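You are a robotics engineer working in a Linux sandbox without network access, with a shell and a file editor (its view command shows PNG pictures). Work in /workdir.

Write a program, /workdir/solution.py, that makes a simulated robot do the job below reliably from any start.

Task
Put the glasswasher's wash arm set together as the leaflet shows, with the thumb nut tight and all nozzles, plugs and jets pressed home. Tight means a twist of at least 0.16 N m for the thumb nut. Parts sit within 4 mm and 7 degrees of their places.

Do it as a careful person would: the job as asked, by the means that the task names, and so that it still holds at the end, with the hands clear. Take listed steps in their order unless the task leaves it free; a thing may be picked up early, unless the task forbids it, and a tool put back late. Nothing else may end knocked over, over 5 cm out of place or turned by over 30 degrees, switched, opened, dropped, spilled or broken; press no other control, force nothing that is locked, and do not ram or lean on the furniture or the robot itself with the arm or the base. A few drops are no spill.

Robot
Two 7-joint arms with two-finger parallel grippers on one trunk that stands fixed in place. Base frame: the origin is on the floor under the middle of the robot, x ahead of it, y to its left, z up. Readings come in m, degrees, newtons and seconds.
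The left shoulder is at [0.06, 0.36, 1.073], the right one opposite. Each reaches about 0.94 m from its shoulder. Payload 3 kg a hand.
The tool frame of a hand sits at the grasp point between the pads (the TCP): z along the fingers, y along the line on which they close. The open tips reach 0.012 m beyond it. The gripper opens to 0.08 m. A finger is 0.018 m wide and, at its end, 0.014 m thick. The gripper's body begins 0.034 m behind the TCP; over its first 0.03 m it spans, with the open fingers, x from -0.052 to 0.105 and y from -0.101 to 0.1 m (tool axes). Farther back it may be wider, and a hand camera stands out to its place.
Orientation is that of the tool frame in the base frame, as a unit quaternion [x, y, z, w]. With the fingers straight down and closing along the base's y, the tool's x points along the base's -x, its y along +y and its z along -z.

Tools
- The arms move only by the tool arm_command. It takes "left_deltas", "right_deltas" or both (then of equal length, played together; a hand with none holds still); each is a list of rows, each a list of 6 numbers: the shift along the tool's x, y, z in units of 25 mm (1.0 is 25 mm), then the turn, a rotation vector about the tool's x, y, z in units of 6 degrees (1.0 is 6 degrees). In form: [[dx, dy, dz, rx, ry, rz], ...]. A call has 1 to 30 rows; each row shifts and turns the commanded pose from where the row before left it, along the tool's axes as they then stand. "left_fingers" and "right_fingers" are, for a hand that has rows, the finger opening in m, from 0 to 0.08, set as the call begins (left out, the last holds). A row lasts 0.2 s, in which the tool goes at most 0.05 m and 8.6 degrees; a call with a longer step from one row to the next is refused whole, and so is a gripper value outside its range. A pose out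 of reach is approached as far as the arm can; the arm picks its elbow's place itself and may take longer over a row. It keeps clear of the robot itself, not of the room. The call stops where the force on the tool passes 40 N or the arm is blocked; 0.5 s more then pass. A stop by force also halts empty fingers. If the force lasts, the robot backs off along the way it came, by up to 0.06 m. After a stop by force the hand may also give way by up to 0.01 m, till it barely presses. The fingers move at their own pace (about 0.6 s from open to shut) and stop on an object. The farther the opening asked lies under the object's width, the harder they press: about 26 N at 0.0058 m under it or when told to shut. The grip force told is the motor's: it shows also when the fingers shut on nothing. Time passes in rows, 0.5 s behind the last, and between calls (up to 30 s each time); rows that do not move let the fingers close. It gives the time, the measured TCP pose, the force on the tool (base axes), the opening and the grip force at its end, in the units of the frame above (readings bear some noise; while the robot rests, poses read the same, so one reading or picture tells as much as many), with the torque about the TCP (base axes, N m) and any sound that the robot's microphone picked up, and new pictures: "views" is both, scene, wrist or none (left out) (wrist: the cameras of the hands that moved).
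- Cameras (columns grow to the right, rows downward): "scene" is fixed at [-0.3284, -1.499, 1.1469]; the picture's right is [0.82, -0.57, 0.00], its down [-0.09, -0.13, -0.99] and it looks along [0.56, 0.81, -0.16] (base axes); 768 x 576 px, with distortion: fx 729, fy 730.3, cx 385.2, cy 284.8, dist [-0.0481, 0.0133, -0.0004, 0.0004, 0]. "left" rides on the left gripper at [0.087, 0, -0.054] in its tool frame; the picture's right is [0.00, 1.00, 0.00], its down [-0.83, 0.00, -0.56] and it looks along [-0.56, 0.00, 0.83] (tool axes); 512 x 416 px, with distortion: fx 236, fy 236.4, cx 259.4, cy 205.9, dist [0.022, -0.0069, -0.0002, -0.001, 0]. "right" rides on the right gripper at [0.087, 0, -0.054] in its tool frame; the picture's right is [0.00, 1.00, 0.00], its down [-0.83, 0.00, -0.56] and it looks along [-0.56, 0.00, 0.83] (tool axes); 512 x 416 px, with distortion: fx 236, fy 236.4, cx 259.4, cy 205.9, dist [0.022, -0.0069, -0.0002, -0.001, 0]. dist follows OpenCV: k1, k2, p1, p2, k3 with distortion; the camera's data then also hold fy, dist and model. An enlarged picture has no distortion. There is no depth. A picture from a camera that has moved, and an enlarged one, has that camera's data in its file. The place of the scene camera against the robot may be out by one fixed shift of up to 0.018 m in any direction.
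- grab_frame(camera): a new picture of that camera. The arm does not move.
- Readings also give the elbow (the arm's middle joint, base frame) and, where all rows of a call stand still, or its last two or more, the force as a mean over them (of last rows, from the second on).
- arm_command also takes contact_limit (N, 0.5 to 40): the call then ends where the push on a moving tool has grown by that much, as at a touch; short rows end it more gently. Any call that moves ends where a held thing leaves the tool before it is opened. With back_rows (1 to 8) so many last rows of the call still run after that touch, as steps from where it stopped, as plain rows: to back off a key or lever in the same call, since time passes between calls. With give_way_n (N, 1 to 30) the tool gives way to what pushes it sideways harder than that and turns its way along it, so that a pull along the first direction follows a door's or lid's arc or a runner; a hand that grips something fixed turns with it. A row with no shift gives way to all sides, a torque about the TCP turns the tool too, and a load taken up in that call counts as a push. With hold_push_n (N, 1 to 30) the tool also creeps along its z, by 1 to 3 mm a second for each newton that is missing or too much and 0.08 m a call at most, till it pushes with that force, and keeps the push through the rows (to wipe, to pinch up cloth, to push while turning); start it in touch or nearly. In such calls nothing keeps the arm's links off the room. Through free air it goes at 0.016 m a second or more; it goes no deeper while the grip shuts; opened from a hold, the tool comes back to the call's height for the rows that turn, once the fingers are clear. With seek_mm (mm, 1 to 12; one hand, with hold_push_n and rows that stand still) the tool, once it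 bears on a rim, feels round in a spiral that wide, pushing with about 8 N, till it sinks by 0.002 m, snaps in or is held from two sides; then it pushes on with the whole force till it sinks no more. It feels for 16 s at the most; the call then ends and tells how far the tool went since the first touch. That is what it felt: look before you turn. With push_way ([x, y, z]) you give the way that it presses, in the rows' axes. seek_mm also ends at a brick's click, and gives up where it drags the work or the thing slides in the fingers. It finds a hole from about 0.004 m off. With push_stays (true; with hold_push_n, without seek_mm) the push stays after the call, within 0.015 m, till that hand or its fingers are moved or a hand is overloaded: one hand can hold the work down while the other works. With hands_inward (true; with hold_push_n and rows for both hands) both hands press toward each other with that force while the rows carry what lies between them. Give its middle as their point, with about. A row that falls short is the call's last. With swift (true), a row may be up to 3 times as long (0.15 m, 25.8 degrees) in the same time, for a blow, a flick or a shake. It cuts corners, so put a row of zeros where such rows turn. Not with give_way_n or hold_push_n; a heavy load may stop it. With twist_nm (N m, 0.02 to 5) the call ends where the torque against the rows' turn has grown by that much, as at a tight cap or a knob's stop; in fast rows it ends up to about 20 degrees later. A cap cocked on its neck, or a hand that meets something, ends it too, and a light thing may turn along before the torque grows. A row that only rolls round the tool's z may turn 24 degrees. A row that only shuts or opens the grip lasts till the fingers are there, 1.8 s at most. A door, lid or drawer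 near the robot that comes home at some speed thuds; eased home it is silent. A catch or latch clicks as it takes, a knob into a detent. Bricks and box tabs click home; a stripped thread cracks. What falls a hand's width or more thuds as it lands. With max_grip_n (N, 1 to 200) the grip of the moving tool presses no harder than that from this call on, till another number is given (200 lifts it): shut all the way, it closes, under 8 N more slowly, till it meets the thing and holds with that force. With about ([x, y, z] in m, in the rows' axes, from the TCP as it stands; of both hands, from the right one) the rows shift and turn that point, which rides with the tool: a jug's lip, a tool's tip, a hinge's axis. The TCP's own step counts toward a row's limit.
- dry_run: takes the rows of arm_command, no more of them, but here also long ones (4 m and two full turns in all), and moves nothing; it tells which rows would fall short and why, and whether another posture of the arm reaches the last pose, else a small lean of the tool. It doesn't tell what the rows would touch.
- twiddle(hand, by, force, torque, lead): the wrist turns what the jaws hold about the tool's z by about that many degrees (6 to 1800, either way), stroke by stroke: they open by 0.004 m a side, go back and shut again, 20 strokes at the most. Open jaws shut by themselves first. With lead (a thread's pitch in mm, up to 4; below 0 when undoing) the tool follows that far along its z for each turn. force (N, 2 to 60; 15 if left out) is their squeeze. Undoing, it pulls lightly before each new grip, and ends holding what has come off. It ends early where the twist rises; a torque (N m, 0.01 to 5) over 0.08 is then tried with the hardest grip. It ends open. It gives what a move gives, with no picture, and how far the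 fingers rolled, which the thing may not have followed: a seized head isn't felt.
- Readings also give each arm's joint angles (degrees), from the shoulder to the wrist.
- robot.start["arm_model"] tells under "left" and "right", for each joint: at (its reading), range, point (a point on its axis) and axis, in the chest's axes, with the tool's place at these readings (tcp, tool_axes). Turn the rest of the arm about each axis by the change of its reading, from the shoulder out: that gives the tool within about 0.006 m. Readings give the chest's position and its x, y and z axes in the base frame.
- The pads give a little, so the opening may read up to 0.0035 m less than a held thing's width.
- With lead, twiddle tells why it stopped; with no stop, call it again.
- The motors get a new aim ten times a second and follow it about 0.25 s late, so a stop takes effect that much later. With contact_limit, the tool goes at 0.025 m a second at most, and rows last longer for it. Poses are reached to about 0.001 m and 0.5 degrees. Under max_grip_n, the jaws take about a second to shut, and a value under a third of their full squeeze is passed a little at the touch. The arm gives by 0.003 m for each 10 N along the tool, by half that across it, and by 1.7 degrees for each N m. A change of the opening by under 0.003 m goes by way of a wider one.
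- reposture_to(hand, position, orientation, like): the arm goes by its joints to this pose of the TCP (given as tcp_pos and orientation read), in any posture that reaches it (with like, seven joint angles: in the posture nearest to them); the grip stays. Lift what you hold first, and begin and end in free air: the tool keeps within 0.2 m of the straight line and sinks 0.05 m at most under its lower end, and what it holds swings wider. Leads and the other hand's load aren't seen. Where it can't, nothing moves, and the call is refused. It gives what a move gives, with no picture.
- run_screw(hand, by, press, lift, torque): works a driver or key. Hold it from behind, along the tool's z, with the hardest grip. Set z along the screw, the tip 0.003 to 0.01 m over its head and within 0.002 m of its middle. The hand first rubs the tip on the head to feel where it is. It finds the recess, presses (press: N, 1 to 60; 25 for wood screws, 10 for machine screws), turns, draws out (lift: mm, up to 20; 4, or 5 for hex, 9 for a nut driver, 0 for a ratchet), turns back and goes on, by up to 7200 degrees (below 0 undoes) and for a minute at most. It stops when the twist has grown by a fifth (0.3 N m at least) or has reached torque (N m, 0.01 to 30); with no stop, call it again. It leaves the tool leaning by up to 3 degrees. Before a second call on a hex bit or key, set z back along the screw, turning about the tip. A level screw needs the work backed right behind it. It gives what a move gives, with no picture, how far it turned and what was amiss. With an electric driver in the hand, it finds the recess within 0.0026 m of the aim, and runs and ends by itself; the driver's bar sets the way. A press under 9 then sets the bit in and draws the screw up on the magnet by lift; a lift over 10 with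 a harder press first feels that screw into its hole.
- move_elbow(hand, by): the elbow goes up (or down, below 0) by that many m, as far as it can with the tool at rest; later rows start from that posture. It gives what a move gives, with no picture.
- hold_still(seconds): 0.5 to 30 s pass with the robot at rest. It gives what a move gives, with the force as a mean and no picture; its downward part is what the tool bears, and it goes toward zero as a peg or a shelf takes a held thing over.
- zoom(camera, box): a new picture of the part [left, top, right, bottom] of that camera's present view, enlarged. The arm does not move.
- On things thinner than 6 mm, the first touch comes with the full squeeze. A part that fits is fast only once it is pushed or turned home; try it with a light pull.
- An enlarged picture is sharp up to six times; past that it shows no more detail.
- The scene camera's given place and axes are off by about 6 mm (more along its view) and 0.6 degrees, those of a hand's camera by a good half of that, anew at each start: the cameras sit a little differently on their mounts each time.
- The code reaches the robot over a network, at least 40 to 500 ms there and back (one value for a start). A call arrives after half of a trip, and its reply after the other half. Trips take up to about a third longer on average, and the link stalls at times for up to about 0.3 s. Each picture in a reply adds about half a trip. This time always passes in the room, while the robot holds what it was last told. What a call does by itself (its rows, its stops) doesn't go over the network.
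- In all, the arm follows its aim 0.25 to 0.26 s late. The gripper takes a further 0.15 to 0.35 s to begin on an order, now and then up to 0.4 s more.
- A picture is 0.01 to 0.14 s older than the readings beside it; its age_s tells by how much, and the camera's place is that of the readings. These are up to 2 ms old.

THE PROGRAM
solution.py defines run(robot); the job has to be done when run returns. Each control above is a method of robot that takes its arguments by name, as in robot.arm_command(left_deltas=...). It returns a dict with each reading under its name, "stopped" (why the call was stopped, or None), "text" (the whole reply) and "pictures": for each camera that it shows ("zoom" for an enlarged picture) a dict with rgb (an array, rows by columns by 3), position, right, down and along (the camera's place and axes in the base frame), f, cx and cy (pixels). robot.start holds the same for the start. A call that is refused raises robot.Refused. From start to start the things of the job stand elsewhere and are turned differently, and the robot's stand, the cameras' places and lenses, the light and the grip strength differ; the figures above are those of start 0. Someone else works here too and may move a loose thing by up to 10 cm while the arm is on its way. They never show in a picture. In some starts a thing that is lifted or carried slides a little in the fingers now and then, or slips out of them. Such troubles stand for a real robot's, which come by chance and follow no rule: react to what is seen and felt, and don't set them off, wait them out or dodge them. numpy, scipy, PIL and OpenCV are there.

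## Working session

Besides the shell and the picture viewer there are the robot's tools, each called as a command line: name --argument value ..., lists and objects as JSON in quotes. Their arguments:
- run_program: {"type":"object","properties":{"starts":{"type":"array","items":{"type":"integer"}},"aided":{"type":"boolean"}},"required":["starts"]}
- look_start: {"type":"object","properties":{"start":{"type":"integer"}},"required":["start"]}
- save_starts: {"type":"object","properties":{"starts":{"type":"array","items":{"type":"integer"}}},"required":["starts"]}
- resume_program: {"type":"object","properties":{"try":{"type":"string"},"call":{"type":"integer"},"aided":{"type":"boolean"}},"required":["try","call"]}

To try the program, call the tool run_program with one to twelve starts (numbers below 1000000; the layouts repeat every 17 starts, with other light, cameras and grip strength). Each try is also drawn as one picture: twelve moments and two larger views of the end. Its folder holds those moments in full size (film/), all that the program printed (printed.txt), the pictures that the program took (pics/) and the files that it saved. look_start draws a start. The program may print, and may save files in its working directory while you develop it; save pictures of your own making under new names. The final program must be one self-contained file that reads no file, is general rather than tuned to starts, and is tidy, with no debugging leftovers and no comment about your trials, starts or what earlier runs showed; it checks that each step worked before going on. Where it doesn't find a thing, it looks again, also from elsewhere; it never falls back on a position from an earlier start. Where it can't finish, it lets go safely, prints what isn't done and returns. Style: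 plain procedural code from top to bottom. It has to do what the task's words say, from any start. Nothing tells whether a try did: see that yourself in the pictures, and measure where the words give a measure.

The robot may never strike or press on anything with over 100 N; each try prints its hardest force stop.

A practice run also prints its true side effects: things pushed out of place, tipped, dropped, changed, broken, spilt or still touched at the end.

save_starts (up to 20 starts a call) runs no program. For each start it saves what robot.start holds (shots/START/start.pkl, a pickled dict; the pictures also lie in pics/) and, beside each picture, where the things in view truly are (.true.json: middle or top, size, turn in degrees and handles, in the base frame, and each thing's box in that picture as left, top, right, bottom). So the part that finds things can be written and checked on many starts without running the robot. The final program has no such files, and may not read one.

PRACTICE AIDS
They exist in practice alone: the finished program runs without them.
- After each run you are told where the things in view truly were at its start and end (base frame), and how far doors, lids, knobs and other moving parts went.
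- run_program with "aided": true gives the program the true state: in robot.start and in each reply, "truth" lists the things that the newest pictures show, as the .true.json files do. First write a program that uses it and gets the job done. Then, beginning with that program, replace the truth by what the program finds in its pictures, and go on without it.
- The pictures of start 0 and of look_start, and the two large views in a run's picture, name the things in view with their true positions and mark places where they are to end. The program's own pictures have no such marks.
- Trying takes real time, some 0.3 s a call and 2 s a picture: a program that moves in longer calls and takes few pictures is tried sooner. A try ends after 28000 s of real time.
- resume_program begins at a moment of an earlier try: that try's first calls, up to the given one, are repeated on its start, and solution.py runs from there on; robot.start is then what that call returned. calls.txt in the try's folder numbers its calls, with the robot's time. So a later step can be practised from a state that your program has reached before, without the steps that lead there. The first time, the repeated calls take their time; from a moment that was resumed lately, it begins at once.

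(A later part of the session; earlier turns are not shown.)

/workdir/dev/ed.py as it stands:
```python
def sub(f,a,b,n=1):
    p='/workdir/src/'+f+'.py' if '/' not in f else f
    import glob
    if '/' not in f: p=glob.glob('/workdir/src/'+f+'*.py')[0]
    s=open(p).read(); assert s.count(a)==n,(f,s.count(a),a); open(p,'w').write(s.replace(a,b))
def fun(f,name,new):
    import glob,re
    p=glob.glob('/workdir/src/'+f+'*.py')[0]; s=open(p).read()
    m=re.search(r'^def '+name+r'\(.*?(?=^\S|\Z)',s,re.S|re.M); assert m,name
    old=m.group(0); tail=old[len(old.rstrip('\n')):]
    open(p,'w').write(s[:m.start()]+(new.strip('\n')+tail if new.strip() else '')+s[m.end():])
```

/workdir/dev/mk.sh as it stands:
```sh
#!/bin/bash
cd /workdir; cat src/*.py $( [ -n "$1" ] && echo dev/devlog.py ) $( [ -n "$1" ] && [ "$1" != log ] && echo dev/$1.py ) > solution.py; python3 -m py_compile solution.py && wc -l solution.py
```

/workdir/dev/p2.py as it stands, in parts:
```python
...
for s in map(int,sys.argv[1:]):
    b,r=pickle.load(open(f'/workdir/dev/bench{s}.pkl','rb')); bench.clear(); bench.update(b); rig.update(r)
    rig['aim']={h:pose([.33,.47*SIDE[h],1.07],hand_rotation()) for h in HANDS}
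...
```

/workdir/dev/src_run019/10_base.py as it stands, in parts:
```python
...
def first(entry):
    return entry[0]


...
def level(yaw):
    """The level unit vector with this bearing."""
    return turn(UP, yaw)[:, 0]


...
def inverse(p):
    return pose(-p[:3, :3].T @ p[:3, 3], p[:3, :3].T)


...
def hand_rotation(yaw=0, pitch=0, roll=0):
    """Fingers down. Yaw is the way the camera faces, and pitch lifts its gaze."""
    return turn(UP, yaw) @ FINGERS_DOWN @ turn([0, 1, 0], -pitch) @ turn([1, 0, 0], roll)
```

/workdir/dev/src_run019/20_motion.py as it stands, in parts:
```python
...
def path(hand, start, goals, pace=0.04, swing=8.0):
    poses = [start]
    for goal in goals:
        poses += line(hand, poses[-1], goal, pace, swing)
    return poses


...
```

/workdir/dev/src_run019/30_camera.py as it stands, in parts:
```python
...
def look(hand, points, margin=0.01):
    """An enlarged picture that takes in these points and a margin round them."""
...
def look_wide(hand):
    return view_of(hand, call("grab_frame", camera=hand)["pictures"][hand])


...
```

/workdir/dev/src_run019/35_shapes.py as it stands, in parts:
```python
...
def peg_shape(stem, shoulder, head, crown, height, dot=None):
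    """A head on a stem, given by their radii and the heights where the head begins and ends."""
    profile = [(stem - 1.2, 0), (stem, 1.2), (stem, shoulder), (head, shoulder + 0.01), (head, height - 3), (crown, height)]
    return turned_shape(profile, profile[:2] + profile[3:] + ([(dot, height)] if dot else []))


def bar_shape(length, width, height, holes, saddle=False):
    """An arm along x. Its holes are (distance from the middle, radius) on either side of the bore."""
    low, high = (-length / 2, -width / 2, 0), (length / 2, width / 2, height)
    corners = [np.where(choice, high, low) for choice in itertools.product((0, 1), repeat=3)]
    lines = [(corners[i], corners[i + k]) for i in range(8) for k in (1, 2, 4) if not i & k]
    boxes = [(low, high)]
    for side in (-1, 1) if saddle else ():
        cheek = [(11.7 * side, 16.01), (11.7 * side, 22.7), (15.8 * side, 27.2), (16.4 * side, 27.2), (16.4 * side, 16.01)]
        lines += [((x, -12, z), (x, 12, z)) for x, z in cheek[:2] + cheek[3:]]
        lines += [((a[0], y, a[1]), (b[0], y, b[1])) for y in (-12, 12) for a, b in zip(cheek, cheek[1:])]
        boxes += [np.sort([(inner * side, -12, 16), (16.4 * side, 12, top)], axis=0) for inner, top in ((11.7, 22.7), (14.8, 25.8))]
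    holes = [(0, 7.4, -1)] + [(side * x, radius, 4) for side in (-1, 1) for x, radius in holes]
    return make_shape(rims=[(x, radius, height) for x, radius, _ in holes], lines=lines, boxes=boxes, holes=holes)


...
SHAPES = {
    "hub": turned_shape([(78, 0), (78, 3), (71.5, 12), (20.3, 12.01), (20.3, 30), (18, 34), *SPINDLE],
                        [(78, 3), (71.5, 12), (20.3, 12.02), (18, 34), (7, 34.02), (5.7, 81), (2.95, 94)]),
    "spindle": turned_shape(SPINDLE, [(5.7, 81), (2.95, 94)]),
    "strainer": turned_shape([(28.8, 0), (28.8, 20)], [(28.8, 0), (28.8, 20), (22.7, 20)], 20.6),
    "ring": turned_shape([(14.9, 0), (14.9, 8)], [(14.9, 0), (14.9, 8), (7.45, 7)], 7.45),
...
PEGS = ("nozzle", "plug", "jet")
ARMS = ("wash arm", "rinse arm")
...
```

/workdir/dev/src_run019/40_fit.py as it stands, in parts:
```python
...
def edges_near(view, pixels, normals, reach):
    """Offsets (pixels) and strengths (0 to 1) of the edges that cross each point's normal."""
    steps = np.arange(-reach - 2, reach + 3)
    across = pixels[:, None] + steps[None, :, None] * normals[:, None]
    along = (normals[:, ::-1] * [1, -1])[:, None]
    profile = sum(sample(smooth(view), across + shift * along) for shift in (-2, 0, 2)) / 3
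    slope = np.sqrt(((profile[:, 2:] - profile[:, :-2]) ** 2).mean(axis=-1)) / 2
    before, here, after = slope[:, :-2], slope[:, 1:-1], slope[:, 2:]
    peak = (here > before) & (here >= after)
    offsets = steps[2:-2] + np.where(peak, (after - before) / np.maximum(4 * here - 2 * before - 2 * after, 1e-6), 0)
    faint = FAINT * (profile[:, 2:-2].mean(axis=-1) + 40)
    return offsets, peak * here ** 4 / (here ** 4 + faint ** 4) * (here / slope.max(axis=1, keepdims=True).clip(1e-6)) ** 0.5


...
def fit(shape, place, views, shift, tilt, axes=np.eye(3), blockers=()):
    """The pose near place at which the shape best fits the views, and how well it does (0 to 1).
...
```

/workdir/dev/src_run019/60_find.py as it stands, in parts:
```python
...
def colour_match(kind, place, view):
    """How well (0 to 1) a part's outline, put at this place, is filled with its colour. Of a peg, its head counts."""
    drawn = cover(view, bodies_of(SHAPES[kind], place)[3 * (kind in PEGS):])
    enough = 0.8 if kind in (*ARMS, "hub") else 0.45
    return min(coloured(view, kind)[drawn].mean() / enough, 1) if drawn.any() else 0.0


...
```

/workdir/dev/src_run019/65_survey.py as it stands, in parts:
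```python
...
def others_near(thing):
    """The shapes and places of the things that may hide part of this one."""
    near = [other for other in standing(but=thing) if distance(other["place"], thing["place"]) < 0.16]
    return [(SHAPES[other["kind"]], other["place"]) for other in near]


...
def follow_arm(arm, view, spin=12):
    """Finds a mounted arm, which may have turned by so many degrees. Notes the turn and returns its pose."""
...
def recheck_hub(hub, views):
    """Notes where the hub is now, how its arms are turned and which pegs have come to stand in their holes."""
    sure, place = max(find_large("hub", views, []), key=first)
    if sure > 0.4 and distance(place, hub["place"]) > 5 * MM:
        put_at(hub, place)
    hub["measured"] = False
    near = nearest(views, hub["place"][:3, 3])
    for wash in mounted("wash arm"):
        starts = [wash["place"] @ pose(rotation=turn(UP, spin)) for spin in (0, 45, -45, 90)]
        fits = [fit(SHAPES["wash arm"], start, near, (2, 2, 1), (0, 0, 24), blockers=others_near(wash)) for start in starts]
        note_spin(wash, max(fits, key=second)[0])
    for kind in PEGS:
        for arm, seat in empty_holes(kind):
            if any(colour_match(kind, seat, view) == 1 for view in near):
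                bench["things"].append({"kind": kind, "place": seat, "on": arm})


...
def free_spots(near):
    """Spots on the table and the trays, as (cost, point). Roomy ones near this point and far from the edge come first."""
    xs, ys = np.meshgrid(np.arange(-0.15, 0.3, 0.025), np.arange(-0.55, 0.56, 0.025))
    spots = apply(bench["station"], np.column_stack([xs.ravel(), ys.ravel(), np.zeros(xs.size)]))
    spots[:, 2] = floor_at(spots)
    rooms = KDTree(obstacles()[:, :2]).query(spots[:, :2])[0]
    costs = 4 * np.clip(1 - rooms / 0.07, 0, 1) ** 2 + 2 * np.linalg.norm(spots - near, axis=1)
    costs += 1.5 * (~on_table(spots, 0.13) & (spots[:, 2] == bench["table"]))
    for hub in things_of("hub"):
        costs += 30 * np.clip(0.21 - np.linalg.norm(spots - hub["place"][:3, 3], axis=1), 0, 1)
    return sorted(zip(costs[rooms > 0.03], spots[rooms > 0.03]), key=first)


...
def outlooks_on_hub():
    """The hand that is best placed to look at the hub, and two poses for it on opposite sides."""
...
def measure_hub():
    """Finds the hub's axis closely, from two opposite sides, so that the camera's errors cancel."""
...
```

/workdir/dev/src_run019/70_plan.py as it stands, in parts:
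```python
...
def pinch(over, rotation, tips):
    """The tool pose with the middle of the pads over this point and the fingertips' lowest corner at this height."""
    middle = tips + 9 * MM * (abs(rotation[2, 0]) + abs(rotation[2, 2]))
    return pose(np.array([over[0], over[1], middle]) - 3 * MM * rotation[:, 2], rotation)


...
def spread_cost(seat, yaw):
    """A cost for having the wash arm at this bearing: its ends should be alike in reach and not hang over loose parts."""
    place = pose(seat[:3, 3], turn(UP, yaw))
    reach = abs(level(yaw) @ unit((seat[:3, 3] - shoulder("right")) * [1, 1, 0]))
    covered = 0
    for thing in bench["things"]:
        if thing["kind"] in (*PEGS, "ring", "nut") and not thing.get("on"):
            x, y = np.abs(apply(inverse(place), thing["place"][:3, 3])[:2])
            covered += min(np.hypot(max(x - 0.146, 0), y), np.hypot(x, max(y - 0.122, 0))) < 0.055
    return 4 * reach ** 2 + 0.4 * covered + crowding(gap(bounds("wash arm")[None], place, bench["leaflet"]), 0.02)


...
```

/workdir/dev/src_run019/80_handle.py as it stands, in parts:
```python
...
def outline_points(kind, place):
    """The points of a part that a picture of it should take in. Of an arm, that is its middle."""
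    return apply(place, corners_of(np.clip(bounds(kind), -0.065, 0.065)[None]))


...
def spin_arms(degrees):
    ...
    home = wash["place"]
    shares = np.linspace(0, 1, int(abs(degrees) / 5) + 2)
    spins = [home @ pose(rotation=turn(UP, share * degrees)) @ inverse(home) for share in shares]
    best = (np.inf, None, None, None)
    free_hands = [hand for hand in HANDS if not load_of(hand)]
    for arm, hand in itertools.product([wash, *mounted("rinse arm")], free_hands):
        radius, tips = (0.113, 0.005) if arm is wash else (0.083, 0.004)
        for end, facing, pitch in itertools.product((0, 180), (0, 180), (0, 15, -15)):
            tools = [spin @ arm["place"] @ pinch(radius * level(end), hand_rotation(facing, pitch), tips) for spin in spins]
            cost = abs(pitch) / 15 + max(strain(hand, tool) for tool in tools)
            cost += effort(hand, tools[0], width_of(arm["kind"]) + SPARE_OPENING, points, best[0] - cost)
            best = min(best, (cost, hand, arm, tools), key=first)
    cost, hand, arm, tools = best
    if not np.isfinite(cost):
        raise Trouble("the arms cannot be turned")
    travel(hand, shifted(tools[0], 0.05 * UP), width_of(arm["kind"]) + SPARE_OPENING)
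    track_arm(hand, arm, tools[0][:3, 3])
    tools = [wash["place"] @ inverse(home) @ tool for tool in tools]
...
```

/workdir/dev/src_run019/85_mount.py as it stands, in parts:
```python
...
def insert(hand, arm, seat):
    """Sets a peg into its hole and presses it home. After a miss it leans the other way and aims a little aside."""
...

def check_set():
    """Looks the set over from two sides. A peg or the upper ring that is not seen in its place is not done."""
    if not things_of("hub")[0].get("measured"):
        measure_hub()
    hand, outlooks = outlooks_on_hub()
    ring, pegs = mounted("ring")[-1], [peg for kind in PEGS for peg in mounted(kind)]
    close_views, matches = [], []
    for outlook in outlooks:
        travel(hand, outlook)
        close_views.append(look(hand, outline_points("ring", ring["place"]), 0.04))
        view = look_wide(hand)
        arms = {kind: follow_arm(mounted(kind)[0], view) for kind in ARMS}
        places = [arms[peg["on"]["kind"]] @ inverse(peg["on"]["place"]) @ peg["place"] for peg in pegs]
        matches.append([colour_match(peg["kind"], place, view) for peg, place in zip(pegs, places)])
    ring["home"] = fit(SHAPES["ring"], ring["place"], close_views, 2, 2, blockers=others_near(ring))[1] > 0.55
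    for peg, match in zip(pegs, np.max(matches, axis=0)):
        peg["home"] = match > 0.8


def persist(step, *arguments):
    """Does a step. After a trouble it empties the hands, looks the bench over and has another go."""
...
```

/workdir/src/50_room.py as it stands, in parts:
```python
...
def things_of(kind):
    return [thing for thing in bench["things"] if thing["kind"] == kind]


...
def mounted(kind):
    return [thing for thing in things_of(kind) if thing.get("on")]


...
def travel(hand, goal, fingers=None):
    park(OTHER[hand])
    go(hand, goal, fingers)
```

```bash
cd /workdir; cat > /tmp/e.py <<'EOF'
import sys; sys.path.insert(0,'/workdir/dev')
from ed import *
sub('35','''    profile = [(stem - 1.2, 0), (stem, 1.2), (stem, shoulder), (head, shoulder + 0.01), (head, height - 3), (crown, height)]
''','''    profile = [(stem - 1.2, 0), (stem, 1.2), (stem, shoulder),
               (head, shoulder + 0.01), (head, height - 3), (crown, height)]
''')
sub('35','''        cheek = [(11.7 * side, 16.01), (11.7 * side, 22.7), (15.8 * side, 27.2), (16.4 * side, 27.2), (16.4 * side, 16.01)]
''','''        cheek = [(side * x, z) for x, z in ((11.7, 16.01), (11.7, 22.7), (15.8, 27.2), (16.4, 27.2), (16.4, 16.01))]
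''')
sub('35','''        boxes += [np.sort([(inner * side, -12, 16), (16.4 * side, 12, top)], axis=0) for inner, top in ((11.7, 22.7), (14.8, 25.8))]
''','''        for inner, top in ((11.7, 22.7), (14.8, 25.8)):
            boxes.append(np.sort([(inner * side, -12, 16), (16.4 * side, 12, top)], axis=0))
''')
sub('40','''    return offsets, peak * here ** 4 / (here ** 4 + faint ** 4) * (here / slope.max(axis=1, keepdims=True).clip(1e-6)) ** 0.5
''','''    steepest = slope.max(axis=1, keepdims=True).clip(1e-6)
    return offsets, peak * here ** 4 / (here ** 4 + faint ** 4) * (here / steepest) ** 0.5
''')
sub('65','''        fits = [fit(SHAPES["wash arm"], start, near, (2, 2, 1), (0, 0, 24), blockers=others_near(wash)) for start in starts]
''','''        fits = [fit(SHAPES["wash arm"], start, near, (2, 2, 1), (0, 0, 24), blockers=others_near(wash))
                for start in starts]
''')
sub('65','''"""Spots on the table and the trays, as (cost, point). Roomy ones near this point and far from the edge come first."""''',
 '''"""Spots on the table and trays, as (cost, point). Roomy ones near this point and far from the edge come first."""''')
sub('70','''"""A cost for having the wash arm at this bearing: its ends should be alike in reach and not hang over loose parts."""''',
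 '''"""A cost for this bearing of the wash arm: its ends should be alike in reach and not hang over loose parts."""''')
sub('80','''            tools = [spin @ arm["place"] @ pinch(radius * level(end), hand_rotation(facing, pitch), tips) for spin in spins]
''','''            astride = arm["place"] @ pinch(radius * level(end), hand_rotation(facing, pitch), tips)
            tools = [spin @ astride for spin in spins]
''')
fun('85','check_set','''
def check_set():
    """Looks the set over from two sides. A peg or the upper ring that is not seen in its place is not done."""
    if not things_of("hub")[0].get("measured"):
        measure_hub()
    hand, outlooks = outlooks_on_hub()
    ring, pegs = mounted("ring")[-1], [peg for kind in PEGS for peg in mounted(kind)]
    supports, matches = [], []
    for outlook in outlooks:
        travel(hand, outlook)
        view = look(hand, outline_points("ring", ring["place"]), 0.04)
        supports.append(fit(SHAPES["ring"], ring["place"], [view], 2, 2, blockers=others_near(ring))[1])
        view = look_wide(hand)
        arms = {kind: follow_arm(mounted(kind)[0], view) for kind in ARMS}
        places = [arms[peg["on"]["kind"]] @ inverse(peg["on"]["place"]) @ peg["place"] for peg in pegs]
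        matches.append([colour_match(peg["kind"], place, view) for peg, place in zip(pegs, places)])
    ring["home"] = np.mean(supports) > 0.6
    for peg, match in zip(pegs, np.max(matches, axis=0)):
        peg["home"] = match > 0.8
''')
EOF
python3 /tmp/e.py; dev/mk.sh;  python3 dev/und.py | grep -v "unused local"; cat src/50_room.py
```

```text
2472 solution.py
unused ['run']
long []
# ---------------------------------------------------------------- keeping clear of things

# The palm, the box on its back, the camera's strut, the camera, the flange and the wrist (tool frame).
HAND_BODY = np.array([[(-20, -101, -105), (20, 101, -34)], [(-52, -18, -80), (-20, 18, -43)],
                      [(20, -8, -100), (75, 8, -60)], [(72, -15, -82), (105, 15, -46)],
                      [(-52, -98, -150), (52, 98, -100)], [(-66, -66, -280), (66, 66, -150)]]) * MM
TRAY_HALF = np.array([165, 135]) * MM
TRAY_FLOOR = 4 * MM
TRAY_RIM = 11 * MM
TRAY = make_shape(lines=[*[((-150, y, 11), (150, y, 11)) for y in (-135, 135)],
                         *[((x, -120, 11), (x, 120, 11)) for x in (-165, 165)]])


def box_skin(low, high, spacing=5 * MM):
    """Points on the faces of a box."""
    counts = np.ceil((np.subtract(high, low)) / spacing).astype(int) + 1
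    grid = np.stack(np.meshgrid(*map(np.linspace, low, high, counts)), axis=-1).reshape(-1, 3)
    return grid[(np.isclose(grid, low) | np.isclose(grid, high)).any(axis=1)]


def circle(radius, z, spacing=4 * MM):
    angles = np.linspace(0, 2 * np.pi, int(2 * np.pi * radius / spacing) + 4, endpoint=False)
    return np.column_stack([radius * np.cos(angles), radius * np.sin(angles), np.full(len(angles), z)])


def skin(kind):
    """Points on the surface of a part, in its own frame."""
    shape = SHAPES[kind]
    if "skin" not in shape:
        points = [box_skin(low, high, 6 * MM) for low, high in shape["boxes"]]
        for a, b in zip(shape["profile"], shape["profile"][1:]):
            points += [circle(*ring) for ring in np.linspace(b, a, int(np.linalg.norm(b - a) / (7 * MM)) + 1, False)]
        shape["skin"] = np.vstack(points + [circle(*ring) for ring in shape["profile"][:1]])
    return shape["skin"]


def bounds(kind):
    return np.array([skin(kind).min(axis=0), skin(kind).max(axis=0)])


def width_of(kind):
    return 2 * bounds(kind)[1, 1]


def section_of(kind):
    """An arm's width and height, without its saddle."""
    return SHAPES[kind]["boxes"][0, 1, 1:] * [2, 1]


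def stem_of(kind):
    return SHAPES[kind]["profile"][2, 1]


def middle_of(thing):
    return apply(thing["place"], bounds(thing["kind"]).mean(axis=0))


def top_of(thing):
    """The point over a thing's middle that is as high as the thing."""
    return np.array([*middle_of(thing)[:2], apply(thing["place"], skin(thing["kind"]))[:, 2].max()])


def furnish(trays):
    """Notes the table's height and the leaflet, which stands behind the two trays."""
    table = np.mean([tray[2, 3] for tray in trays.values()])
    trays = {side: pose([*tray[:2, 3], table], tray[:3, :3]) for side, tray in trays.items()}
    across = trays["left"][:3, 3] - trays["right"][:3, 3]
    station = pose(trays["right"][:3, 3] + across / 2, turn(UP, bearing(across) - 90))
    sheet = box_skin((0, -0.213, 0), (0, 0.213, 0.305), 0.012) @ turn([0, 1, 0], 30).T
    foot = box_skin((0, -0.213, 6 * MM), (0.19, 0.213, 6 * MM), 0.012)
    bench.update(station=station, table=table, leaflet=apply(station, np.vstack([sheet, foot]) + [TRAY_HALF[0], 0, 0]))
    note_trays(trays)


def note_trays(trays):
    """Notes where the trays are, with their rims, ribs and sockets."""
    rim = box_skin((*-TRAY_HALF, 0), (*TRAY_HALF, 4 * MM), 4 * MM)
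    rim = rim[(np.abs(rim[:, :2]) > TRAY_HALF - 6 * MM).any(axis=1) & (rim[:, 2] > 0)] + [0, 0, 8 * MM]
    ribs = [box_skin(np.array([x - 4, near, 12]) * MM, np.array([x + 4, far, 12]) * MM)
            for x in (-85, 85) for near, far in ((-8, 31), (59, 109))]
    sockets = [circle((11 if abs(x + y) == 180 else 8.5) * MM, 16 * MM) + np.array([x, y, 0]) * MM
               for x in (-105, -35, 35, 105) for y in (-75, 0, 75)]
    bench["trays"] = trays
    bench["fixed"] = np.vstack([apply(trays["left"], np.vstack([rim, *ribs])),
                                apply(trays["right"], np.vstack([rim, *sockets])), bench["leaflet"]])


def floor_at(points):
    """The height of the table, the tray or the hub's foot under these points."""
    height = np.zeros(np.shape(points)[:-1])
    for tray in bench["trays"].values():
        height[(np.abs(apply(inverse(tray), points)[..., :2]) < TRAY_HALF).all(axis=-1)] = TRAY_FLOOR
    for hub in things_of("hub"):
        height[np.linalg.norm(apply(inverse(hub["place"]), points)[..., :2], axis=-1) < 73 * MM] = 12 * MM
    return bench["table"] + height


def things_of(kind):
    return [thing for thing in bench["things"] if thing["kind"] == kind]


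def put_at(thing, place):
    """Notes a thing's new place. What is mounted on it goes along."""
    change = place @ inverse(thing["place"])
    thing["place"] = place
    for other in bench["things"]:
        if other.get("on") is thing:
            put_at(other, change @ other["place"])


def loose(kind):
    return [thing for thing in things_of(kind) if not thing.get("on") and not thing.get("held")]


def mounted(kind):
    return [thing for thing in things_of(kind) if thing.get("on")]


def load_of(hand):
    return next((thing for thing in bench["things"] if thing.get("held") == hand), None)


def standing(but=None):
    """All things that are not in a hand."""
    return [thing for thing in bench["things"] if thing is not but and not thing.get("held")]


def forget(thing):
    bench["things"] = [other for other in bench["things"] if other is not thing]


def lose(thing, hand):
    """Gives up a thing that this hand does not find where it should be, so that the next survey looks for it."""
    forget(thing)
    fail_at(hand, tcp(hand), f"the {thing['kind']} is not where it was")


def check_hold(hand):
    """Gives up a load that is no longer between the fingers."""
    thing = load_of(hand)
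    if thing and opening(hand) < 0.6 * thing["grip"]:
        forget(thing)
        raise Trouble(f"the {thing['kind']} has slipped out of the fingers")


def obstacles(but=None):
    """Points on everything that stands on the table."""
    return np.vstack([bench["fixed"]] + [apply(thing["place"], skin(thing["kind"])) for thing in standing(but)])


def gap(boxes, place, points, enough=0.03):
    """The least distance from the points to boxes that stand at this place, or enough if it is more."""
    local = apply(inverse(place), points)
    near = ((local > boxes[:, 0].min(axis=0) - enough) & (local < boxes[:, 1].max(axis=0) + enough)).all(axis=1)
    beyond = np.maximum(boxes[:, 0] - local[near, None], local[near, None] - boxes[:, 1])
    distances = np.linalg.norm(np.maximum(beyond, 0), axis=-1) + np.minimum(beyond.max(axis=-1), 0)
    return distances.min(initial=enough)


def corners_of(boxes):
    return np.vstack([np.where(choice, boxes[:, 1], boxes[:, 0]) for choice in itertools.product((0, 1), repeat=3)])


def floor_gap(tool, boxes):
    corners = apply(tool, corners_of(boxes))
    return (corners[:, 2] - floor_at(corners)).min()


def off_floor(tool, width):
    """This tool pose, raised as far as the hand needs to clear the floor."""
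    lowest = min(floor_gap(tool, HAND_BODY) - 2 * MM, floor_gap(tool, finger_blocks(width)[[0, 3]] * MM) - 0.5 * MM)
    return shifted(tool, max(-lowest, 0) * UP)


def clearances(tool, width, points, load=None):
    """How near the hand's body comes to these points or the table, and how near the fingers and their load come."""
    body = min(floor_gap(tool, HAND_BODY), gap(HAND_BODY, tool, points))
    fingers = gap(finger_blocks(width) * MM, tool, points)
    if load:
        fingers = min(fingers, gap(bounds(load["kind"])[None], tool @ load["in hand"], points))
    return body, fingers


def twist(hand, tool):
    """How far the arm's last joint is from the middle of its range at this pose."""
    return heading(hand, tool) - bearing(tool[:3, 3] - shoulder(hand)) + 45 * SIDE[hand]


def strain(hand, tool):
    """A cost for how awkward this pose is for the arm. It is infinite out of reach."""
    turned, length, bend = abs(twist(hand, tool)) / 150, stretch(hand, tool), wrist_bend(hand, tool)
    if turned > 1 or not 0.19 < length < 0.715 or bend < -24:
        return np.inf
    across = -SIDE[hand] * tool[1, 3]
    excess = np.maximum([(length - 0.66) / 0.04, (length - 0.7) / 0.005, (0.3 - length) / 0.06,
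                         (across - 0.1) / 0.1, (-8 - bend) / 10], 0)
    failures = sum(distance(tool, other) < 0.07 and np.trace(tool[:3, :3].T @ other[:3, :3]) > 2.8
                   for other in rig["failed"][hand])
    return 0.5 * turned ** 2 + turned ** 6 + excess @ excess + 5 * failures


def crowding(room, wanted):
    """A cost for having only this much room. It is infinite where things touch."""
    return np.inf if room < 0.5 * MM else 8 * (max(wanted - room, 0) / wanted) ** 3


def effort(hand, tool, width, points, bound=np.inf, load=None):
    """A cost for coming down to this pose from above. The reckoning ends once it passes the bound."""
    cost = strain(hand, tool)
    for lift, share in ((0, 1), (0.025, 0.2), (0.06, 0.2)):
        if cost >= bound:
            return np.inf
        body, fingers = clearances(shifted(tool, lift * UP), width, points, load)
        cost += share * (crowding(body, 12 * MM) + crowding(fingers, 5 * MM))
    return cost


def easiest(hand, tools, width, points, bound=np.inf):
    """The tool pose of the least effort among these, as (effort, pose)."""
    best = (np.inf, None)
    for tool in sorted(tools, key=lambda tool: strain(hand, tool)):
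        best = min(best, (effort(hand, tool, width, points, min(best[0], bound)), tool), key=first)
    return best


def spare_reach(hand, tool):
    """How far this pose is within the arm's reach. Below zero it is outside."""
    length = stretch(hand, tool)
    return min(0.717 - length, length - 0.18, (wrist_bend(hand, tool) + 28) * MM)


def room_round(tool, width, points, load):
    """The least room that a hand and its load have at this pose."""
    under = floor_gap(tool @ load["in hand"], bounds(load["kind"])[None]) if load else np.inf
    return min(under, *clearances(tool, width, points, load))


def ways_between(hand, start, goal):
    """Ways from start to goal, the shortest first: up and over, perhaps round the front or with the hand upright."""
    front, heights = bench["station"][0, 3] + 0.03, np.arange(0, 0.25, 0.03)
    leaning = min(start[:3, 2] @ -UP, goal[:3, 2] @ -UP) < 0.97
    ways = []
    for rise, fall, round_front, righted in itertools.product(heights, heights, (0, 1), range(1 + leaning)):
        ends = [shifted(start, rise * UP), shifted(goal, fall * UP)]
        middle = [pose(p[:3, 3], hand_rotation(heading(hand, p))) if righted else p for p in ends]
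        middle = [shifted(p, [min(front - p[0, 3], 0) * round_front, 0, 0]) for p in middle]
        way = [start, ends[0], *middle, ends[1], goal]
        length = sum(map(distance, way, way[1:])) + 0.5 * (rise + fall) + 0.2 * righted
        ways.append((length, [b for a, b in zip(way, way[1:]) if not np.allclose(a, b)] or [goal]))
    return [way for _, way in sorted(ways, key=first)]


def route(hand, goal, width):
    """The shortest way to the goal that is in reach, keeps clear of everything and does not flip the wrist over."""
    start, points, load = rig["aim"][hand], obstacles(), load_of(hand)
    wanted = min(0.022, *(room_round(end, width, points, load) - 1 * MM for end in (start, goal)))
    least_bend = min(10, *(wrist_bend(hand, end) - 4 for end in (start, goal)))
    best, most = None, -np.inf
    for way in ways_between(hand, start, goal):
        spare = 0
        for step in path(hand, start, way, 0.025, 10)[1:]:
            near_end = min(distance(step, start), distance(step, goal)) < 0.05
            room = room_round(step, width, points, load) - (wanted if near_end else 0.022)
            spare = min(spare, room, spare_reach(hand, step) / 3, (wrist_bend(hand, step) - least_bend) * MM / 4)
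            if spare <= most:
                break
        if spare > most:
            best, most = way, spare
        if most >= 0:
            break
    return best


def parking_pose(hand):
    return pose([0.33, 0.47 * SIDE[hand], bench["table"] + 0.33], hand_rotation())


def unwind(hand):
    """Gives the arm a plain posture again, well away from the bench. A cramped arm may need more room for that."""
    for ahead, aside, up in ((0, 0, 0), (0.17, -0.05, 0.09), (0.12, 0.12, 0.14)):
        place = shifted(parking_pose(hand), [ahead, aside * SIDE[hand], up])
        move(hand, *route(hand, place, opening(hand)), rest=1)
        try:
            call("reposture_to", hand=hand, position=[float(v) for v in place[:3, 3]],
                 orientation=[0.0, 1.0, 0.0, 0.0], like=[0, -36, 0, 150, 0, 65, 0])
            break
        except rig["robot"].Refused as refusal:
            print(f"The {hand} arm keeps its posture here: {refusal}.")
    rig["aim"][hand] = tcp(hand)


def go(hand, goal, fingers=None):
    """Takes the hand through free air to the goal. An arm that has wound itself up is unwound first."""
    stopped = None
    for _ in range(2):
        if stopped or np.abs(rig["reading"][hand + "_joint angles"][0:3:2]).max() > 110:
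            unwind(hand)
        stopped = move(hand, *route(hand, goal, max(opening(hand), fingers or 0)), rest=1, fingers=fingers)
        check_hold(hand)
        if stopped != "out of reach":
            break
    if stopped:
        fail_at(hand, goal, f"the {hand} hand was stopped on its way ({stopped})")


def park(hand):
    if distance(rig["aim"][hand], parking_pose(hand)) > 0.02:
        go(hand, parking_pose(hand))


def travel(hand, goal, fingers=None):
    park(OTHER[hand])
    go(hand, goal, fingers)
```

```bash
cd /workdir; cat src/70_plan.py; ls dev
```

```text
# ---------------------------------------------------------------- choosing how to take and to fit a part

# How high (mm) the fingertips stay above the underside of a part that stands upright.
TIPS = {"strainer": 12, "ring": 1.8, "wash arm": 4, "rinse arm": 3, "nut": 15, "nozzle": 13, "plug": 13, "jet": 12}
# The parts that may be let go above their seat, with a cost for each metre that they then have to fall.
DROP_COSTS = {"strainer": 250, "ring": 30}
YAWS = range(0, 360, 15)
FLIP = pose(rotation=turn([1, 0, 0], 180))
NUT_START_TURN = 225
SPARE_OPENING = 9 * MM
HOVER = 0.055
TIPPING_ROLL = 29


def roll_of(place):
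    """How far an arm is rolled about its length."""
    return np.degrees(np.arctan2(place[2, 1], place[2, 2]))


def on_its_side(thing):
    return thing["kind"] in ARMS and abs(roll_of(thing["place"])) > 55


def span(thing, tool):
    """How wide a thing is between the fingers of a hand at this pose."""
    return np.ptp(apply(inverse(tool) @ thing["place"], skin(thing["kind"]))[:, 1])


def pinch(over, rotation, tips):
    """The tool pose with the middle of the pads over this point and the fingertips' lowest corner at this height."""
    middle = tips + 9 * MM * (abs(rotation[2, 0]) + abs(rotation[2, 2]))
    return pose(np.array([over[0], over[1], middle]) - 3 * MM * rotation[:, 2], rotation)


def flat_arm_grasps(arm):
    """Ways to grip an arm beside its bore, so that the bore is in sight of the camera."""
    ways = []
    for yaw, pitch, aside, rise in itertools.product((0, 180), (0, -12, 10), (0.03, 0.042), (0, 3 * MM)):
        tool = arm["place"] @ pinch(aside * level(yaw), hand_rotation(yaw, pitch), TIPS[arm["kind"]] * MM + rise)
        ways.append((abs(pitch) / 15 + 30 * (aside - 0.03) + 100 * rise, [tool]))
    return ways


def rolled_arm_grasps(arm):
    """Ways to grip an arm that leans on something or lies on its side. The hand may lean along with it."""
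    axis, roll = arm["place"][:3, 0], roll_of(arm["place"])
    leans, depths = ((0,), (-3,)) if on_its_side(arm) else ((15, 8, 0), (4, 2, -0.5, -3))
    ways = []
    for lean, depth, aside, yaw in itertools.product(leans, depths, (0, -0.03, 0.03, -0.06, 0.06), (0, 180)):
        frame = pose(middle_of(arm) + aside * axis, turn(axis, lean * np.sign(roll)))
        tool = frame @ pinch(0 * UP, hand_rotation(bearing(axis) + yaw), -depth * MM)
        raised = off_floor(tool, span(arm, tool) + SPARE_OPENING)
        ways.append((10 * abs(aside) + (depths[0] - depth + distance(raised, tool) / MM) ** 2 / 8, [raised]))
    return ways


def upright_grasps(thing, pitches, yaws):
    """Ways to grip a part that stands. A lifted gaze costs more, as the camera then sees the part edge-on."""
    tips = TIPS[thing["kind"]] * MM
    return [((pitch / 22) ** 2 + max(pitch, 0) / 8 + 400 * rise,
             [thing["place"] @ pinch(0 * UP, hand_rotation(yaw, pitch), tips + rise) for yaw in yaws])
            for rise in (0, 3 * MM) for pitch in pitches]


def upside_down_grasps(thing):
    """Ways to grip a part that stands on its head. Leaning ones allow it to be laid on its side."""
    crown = thing["place"] @ pose(bounds(thing["kind"])[1, 2] * UP) @ FLIP
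    return [(100 * tips + 6 * (pitch == 0), [crown @ pinch(0 * UP, hand_rotation(yaw, pitch), tips) for yaw in YAWS])
            for pitch in (-45, 28, 0) for tips in (2 * MM, 5 * MM)]


def leaning_grasps(peg):
    """Ways to grip a lying peg's head with the hand leaning so far that the peg can be turned upright."""
    head = apply(peg["place"], UP * (stem_of(peg["kind"]) + 11 * MM))
    return [(cost, [pinch(head, hand_rotation(bearing(peg["place"][:3, 2]) + yaw, pitch), floor_at(head) + 1.2 * MM)])
            for cost, yaw, pitch in ((0, 0, -45), (0.5, 180, 27))]


def lying_grasps(thing):
    """Ways to get a lying part out of a tight spot: across it, askew or end to end, and off its middle or higher up."""
    kind, axis, middle = thing["kind"], thing["place"][:3, 2], middle_of(thing)
    floor, highest = floor_at(middle), width_of(kind) / 2 - 1.5 * MM
    shifts = ((0, 0), (0, -3.5), (0, 3.5), (-4, 0), (4, 0))
    ways = []
    for skew, pitch, shift, tips in itertools.product((0, 90, -25, 25), (0, -20, 15), shifts, (1.2 * MM, highest)):
        cost = np.hypot(*shift) / 4 + (skew != 0) + 12 * (tips / width_of(kind)) ** 3
        for yaw in bearing(axis) + skew + np.array([0, 180]):
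            over = middle + 4 * MM * axis * (skew != 90) + turn(UP, yaw)[:, :2] @ shift * MM
            ways.append((cost, [pinch(over, hand_rotation(yaw, pitch), floor + tips)]))
    return sorted(ways, key=first)


def grasps(thing, direct):
    """Ways to grip a thing, as (cost, tool poses that hold it alike). From a direct one it can be fitted at once."""
    kind, rest = thing["kind"], attitude(thing["place"])
    if kind in ARMS and abs(roll_of(thing["place"])) < 20:
        return flat_arm_grasps(thing)
    if kind in ARMS:
        return [] if direct else rolled_arm_grasps(thing)
    if rest == "lying":
        return (leaning_grasps(thing) if kind in PEGS else []) + ([] if direct else lying_grasps(thing))
    if rest == "upside down" and kind in (*PEGS, "nut"):
        return [] if direct else upside_down_grasps(thing)
    pitches = [0] if direct and kind == "nut" else [0, 12, -12, 24, -24, -36, -47]
    if direct:
        return upright_grasps(thing, pitches, YAWS)
    return upright_grasps(thing, pitches + [6, -6, 18, -18, -30], range(0, 360, 5))


def open_seats(kind, any_hole):
    """Where the next part of this kind may go, as (cost, what it goes on, pose). Inner holes are filled first."""
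    if kind in PEGS:
        holes = [(distance(seat, arm["place"]), arm, seat) for arm, seat in empty_holes(kind)]
        return [(0, arm, seat) for radius, arm, seat in holes if any_hole or radius < holes[0][0] + 0.01]
    hub = things_of("hub")[0]
    height = [z for name, z in STACK if name == kind][len(mounted(kind))]
    seat = shifted(hub["place"], height * MM * UP)
    if kind == "wash arm":
        return [(spread_cost(seat, yaw), hub, pose(seat[:3, 3], turn(UP, yaw))) for yaw in range(0, 180, 15)]
    if kind == "rinse arm":
        wash = mounted("wash arm")[0]
        return [(0, wash, pose(seat[:3, 3], wash["place"][:3, :3] @ turn(UP, 90)))]
    return [(0, hub, seat)]


def spread_cost(seat, yaw):
    """A cost for this bearing of the wash arm: its ends should be alike in reach and not hang over loose parts."""
    place = pose(seat[:3, 3], turn(UP, yaw))
    reach = abs(level(yaw) @ unit((seat[:3, 3] - shoulder("right")) * [1, 1, 0]))
    covered = 0
    for thing in bench["things"]:
        if thing["kind"] in (*PEGS, "ring", "nut") and not thing.get("on"):
            x, y = np.abs(apply(inverse(place), thing["place"][:3, 3])[:2])
            covered += min(np.hypot(max(x - 0.146, 0), y), np.hypot(x, max(y - 0.122, 0))) < 0.055
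    return 4 * reach ** 2 + 0.4 * covered + crowding(gap(bounds("wash arm")[None], place, bench["leaflet"]), 0.02)


def release_lift(thing, seat):
    """How far above its seat a part must be let go, lest the spindle meet the palm."""
    spindle = skin("spindle") + [*seat[:2, 3], bench["table"]]
    tool, lift = seat @ inverse(thing["in hand"]), 0.0
    while thing["kind"] in DROP_COSTS and gap(HAND_BODY, shifted(tool, lift * UP), spindle) < 3.5 * MM:
        lift += 2 * MM
    return lift


def out_of_sight(hand, tool, point, points):
    """Whether any of the points stand between the camera of a hand at this pose and the surroundings of one point."""
    toward = camera_at(hand, tool)[:3, 3] - point
    sight = np.array([[(-4 * MM, -4 * MM, 0.014), (4 * MM, 4 * MM, np.linalg.norm(toward))]])
    return gap(sight, pose(point, turn_between(UP, toward)), points[points[:, 2] > point[2] + 6 * MM]) < 1 * MM


def view_cost(hand, tool, seat, arm, points):
    """A cost for the view of a hole: it is best along the arm, and nothing should stand in the way."""
    blocked = out_of_sight(hand, shifted(tool, 0.012 * UP), seat[:3, 3] + 0.011 * UP, points)
    return 1.5 * (tool[:3, 1] @ arm["place"][:3, 0]) ** 2 + 5 * blocked


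def grip_effort(hand, tool, thing, points, bound=np.inf):
    """The effort of gripping a thing. Nothing else may come between the pads, and it should be in sight from above."""
    width = span(thing, tool) + SPARE_OPENING
    cost = effort(hand, tool, width, points, bound)
    if cost >= bound or gap(np.array([[(-9.5 * MM, -width / 2, 0), (9.5 * MM, width / 2, 0.012)]]), tool, points) < 0:
        return np.inf
    return cost + 5 * out_of_sight(hand, shifted(tool, HOVER * UP), top_of(thing), points)


def fit_to_mount(thing):
    """Whether a part is held square enough to be brought to its seat."""
    kind, axes = thing["kind"], thing["in hand"][:3, :3]
    if thing.get("askew") or (kind in ARMS and abs(axes[1, 2]) > np.sin(np.radians(5))):
        return False
    return angle_between(axes[:, 2], -UP) < (4 if kind == "nut" else 68 if kind in PEGS else 50)


def best_seat(hand, thing, points, bound=np.inf):
    """The easiest seat for a part held like this, as (cost, what it goes on, the part's pose there)."""
    kind, grip = thing["kind"], inverse(thing["in hand"])
    sideways = angle_between(thing["in hand"][:3, 2], -UP) > 40
    options = []
    for cost, base, seat in open_seats(kind, sideways) if fit_to_mount(thing) else ():
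        lift = 0.013 if kind == "nut" else 3.5 * MM if sideways and kind in PEGS else release_lift(thing, seat)
        if kind in DROP_COSTS:
            cost += DROP_COSTS[kind] * lift
            points = points[np.linalg.norm(points[:, :2] - seat[:2, 3], axis=1) > 8 * MM]
        for spin in (0, 180) if kind in ARMS else YAWS:
            place = seat @ pose(rotation=turn(UP, spin))
            tool = shifted(place @ grip, lift * UP)
            turned = strain(hand, tool @ pose(rotation=turn(UP, NUT_START_TURN))) / 4 if kind == "nut" else 0
            if kind != "nut" or 85 < twist(hand, tool) < 135:
                options.append((cost + turned + strain(hand, tool), cost + turned, base, place, tool))
    best = (np.inf, None, None)
    for least, cost, base, place, tool in sorted(options, key=first):
        if least >= min(best[0], bound):
            break
        cost += effort(hand, tool, width_of(kind) + 6 * MM, points, min(best[0], bound) - cost)
        if kind in PEGS and cost < best[0]:
            cost += view_cost(hand, tool, place, base, points)
        best = min(best, (cost, base, place), key=first)
    return best


def easiest_grip(hand, tools, thing, points, bound):
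    """The tool pose that grips a thing with the least effort, as (effort, pose)."""
    best = (np.inf, None)
    for least, tool in sorted(((strain(hand, tool), tool) for tool in tools), key=first):
        if least < min(best[0], bound):
            best = min(best, (grip_effort(hand, tool, thing, points, min(best[0], bound)), tool), key=first)
    return best


def best_grasp(thing, direct):
    """The easiest grip of a loose thing, as (cost, hand, tool pose). A direct one also reckons with fitting it."""
    points = obstacles(but=thing)
    best = (np.inf, None, None)
    for (cost, tools), hand in itertools.product(grasps(thing, direct), HANDS):
        if cost < best[0]:
            more, tool = easiest_grip(hand, tools, thing, points, best[0] - cost)
            cost += more
            if direct and cost < best[0]:
                held = {**thing, "in hand": inverse(tool) @ thing["place"]}
                cost += best_seat(hand, held, points, best[0] - cost)[0]
            best = min(best, (cost, hand, tool), key=first)
    return best


def best_drag(thing):
    """The easiest way to draw a part into the open, as (cost, hand, tool pose, shift).

    The lowest edge of the shut fingertips comes down on the part, best a little behind its top.
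    """
    points, top, box = obstacles(but=thing), top_of(thing), bounds(thing["kind"])[None]
    way = max((0.025 * level(yaw) for yaw in YAWS),
              key=lambda way: sum(gap(box, shifted(thing["place"], share * way), points) for share in (0.25, 0.5, 1)))
    best = (np.inf, None, None, way)
    for cost, behind in ((0, 3 * MM), (1, 1 * MM), (5, -3 * MM), (7, -6 * MM)):
        for pitch, hand in itertools.product((0, 20, -20) if behind > 0 else (0,), HANDS):
            edge = np.array([7 * np.sign(pitch), 0, 11.5]) * MM
            rotations = [hand_rotation(yaw, pitch) for yaw in YAWS]
            tools = [pose(top - behind * unit(way) - rotation @ edge, rotation) for rotation in rotations]
            more, tool = easiest(hand, tools, 0.0, points, best[0] - cost)
            best = min(best, (cost + more, hand, tool, way), key=first)
    return best


def best_spin(planner):
    """The planner's best result, and by how many degrees the mounted arms should be turned first to get it."""
    best, chosen = planner(), 0
    best_cost = best[0]
    for wash in mounted("wash arm"):
        home = wash["place"]
        for spin in (25, -25, 50, -50, 80, -80):
            bother = 3 + abs(spin) / 80
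            put_at(wash, home @ pose(rotation=turn(UP, spin)))
            if best_cost > bother + 2 and gap(bounds("wash arm")[None], wash["place"], bench["leaflet"]) > 8 * MM:
                plan = planner()
                if plan[0] + bother < best_cost:
                    best, best_cost, chosen = plan, plan[0] + bother, spin
        put_at(wash, home)
    return best, chosen


def lies_on_table(kind, place):
    return on_table(apply(place, corners_of(bounds(kind)[None])), 0.025).all()


def laying_lean(thing):
    """The hand's pitch and roll for putting its load down, and what will point up (tool frame) once that rests.

    An arm that is held on its side is set down so far rolled that it can be eased over onto its back.
    """
    axes = thing["in hand"][:3, :3]
    if thing["kind"] in ARMS:
        roll = -TIPPING_ROLL * np.sign(axes[1, 2]) * (abs(axes[1, 2]) > 0.82)
        return -wrap(np.degrees(np.arctan2(axes[2, 0], axes[0, 0])), 180), roll, axes[:, 2]
    upright = np.degrees(np.arctan2(-axes[0, 2], -axes[2, 2])) if abs(axes[1, 2]) < 0.7 else 0
    pitch = upright if -52 < upright < 34 or thing["kind"] in DROP_COSTS else upright - 90 * np.sign(upright)
    pitch = np.clip(pitch, -47, 30)
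    upward = hand_rotation(0, pitch)[2]
    along = upward @ axes[:, 2]
    return pitch, 0, np.sign(along) * axes[:, 2] if abs(along) > 0.7 else upward - along * axes[:, 2]


def retake_cost(thing, points, bound):
    """A cost for taking up again a part that rests like this."""
    return min((cost + easiest_grip(hand, tools, thing, points, bound)[0]
                for cost, tools in grasps(thing, True) for hand in HANDS), default=0)


def best_resting_place(hand, thing):
    """Where to put a part down so that it can be taken up again to be fitted, as (tool pose, the part's pose)."""
    kind, points, width = thing["kind"], obstacles(), opening(hand) + SPARE_OPENING
    pitch, roll, upward = laying_lean(thing)
    best = (np.inf, None, None)
    for spot_cost, spot in free_spots(tcp(hand)[:3, 3])[:150]:
        if spot_cost + 1.5 > best[0]:
            break
        for yaw in range(0, 360, 30):
            rotation = hand_rotation(yaw, pitch, roll)
            held = rotation @ thing["in hand"][:3, :3]
            tool = off_floor(rested(kind, spot, held) @ inverse(thing["in hand"]), width)
            cost = spot_cost + effort(hand, tool, width, points, best[0] - spot_cost, thing)
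            middle = spot + 0.012 * np.sign(roll) * unit(rotation[:, 1] * [1, 1, 0])
            place = rested(kind, middle, turn_between(rotation @ upward, UP) @ held)
            cost += crowding(gap(bounds(kind)[None], place, points), 0.015)
            if cost < best[0] and lies_on_table(kind, place):
                cost += retake_cost({"kind": kind, "place": place}, points, best[0] - cost)
                best = min(best, (cost, tool, place), key=first)
    if best[1] is None:
        raise Trouble(f"there is no room to put the {kind} down")
    return best[1:]


a.py
a12.py
a12b.py
a12c.py
bench0.pkl
bench1.pkl
bench13.pkl
bench2.pkl
bench3.pkl
bench4.pkl
bench5.pkl
bench7.pkl
bench8.pkl
c1.py
cal.py
cal1.py
cal2.py
cal3.py
design.py
devlog.py
dips.py
e1.py
e11.py
e12.py
e13.py
e2.py
e3.py
e4.py
e5.py
e6.py
e7.py
ed.py
ex.py
ex2.py
exv.py
f1.py
f2.py
fin.py
fing.py
flip.py
ins.py
kin.py
kv.py
lf.sh
lg.sh
lv.sh
m1.py
m2.py
m3.py
m4.py
mapv.py
mk.sh
mkex.py
mock.py
multi.py
mv.py
off.py
p1.py
p2.py
pegs.py
pegs2.py
pegs3.py
pinch.py
prs.py
r1.py
r2.py
r3.py
rec.py
s13.py
seg.pkl
sheet.py
src_run010
src_run011
src_run016
src_run017
src_run018
src_run019
t.py
t2.py
tr.py
trials.py
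und.py
xlib.py
```

```bash
cd /workdir; dev/mk.sh log; cp -r src dev/src_run020; python3 -c "import solution"; df -h /workdir | tail -1; free -m
```

```text
2563 solution.py
/dev/vda        252G  6.5G   75G   8% /
               total        used        free      shared  buff/cache   available
Mem:            3987         398        3378          13         461        3589
Swap:              0           0           0
```

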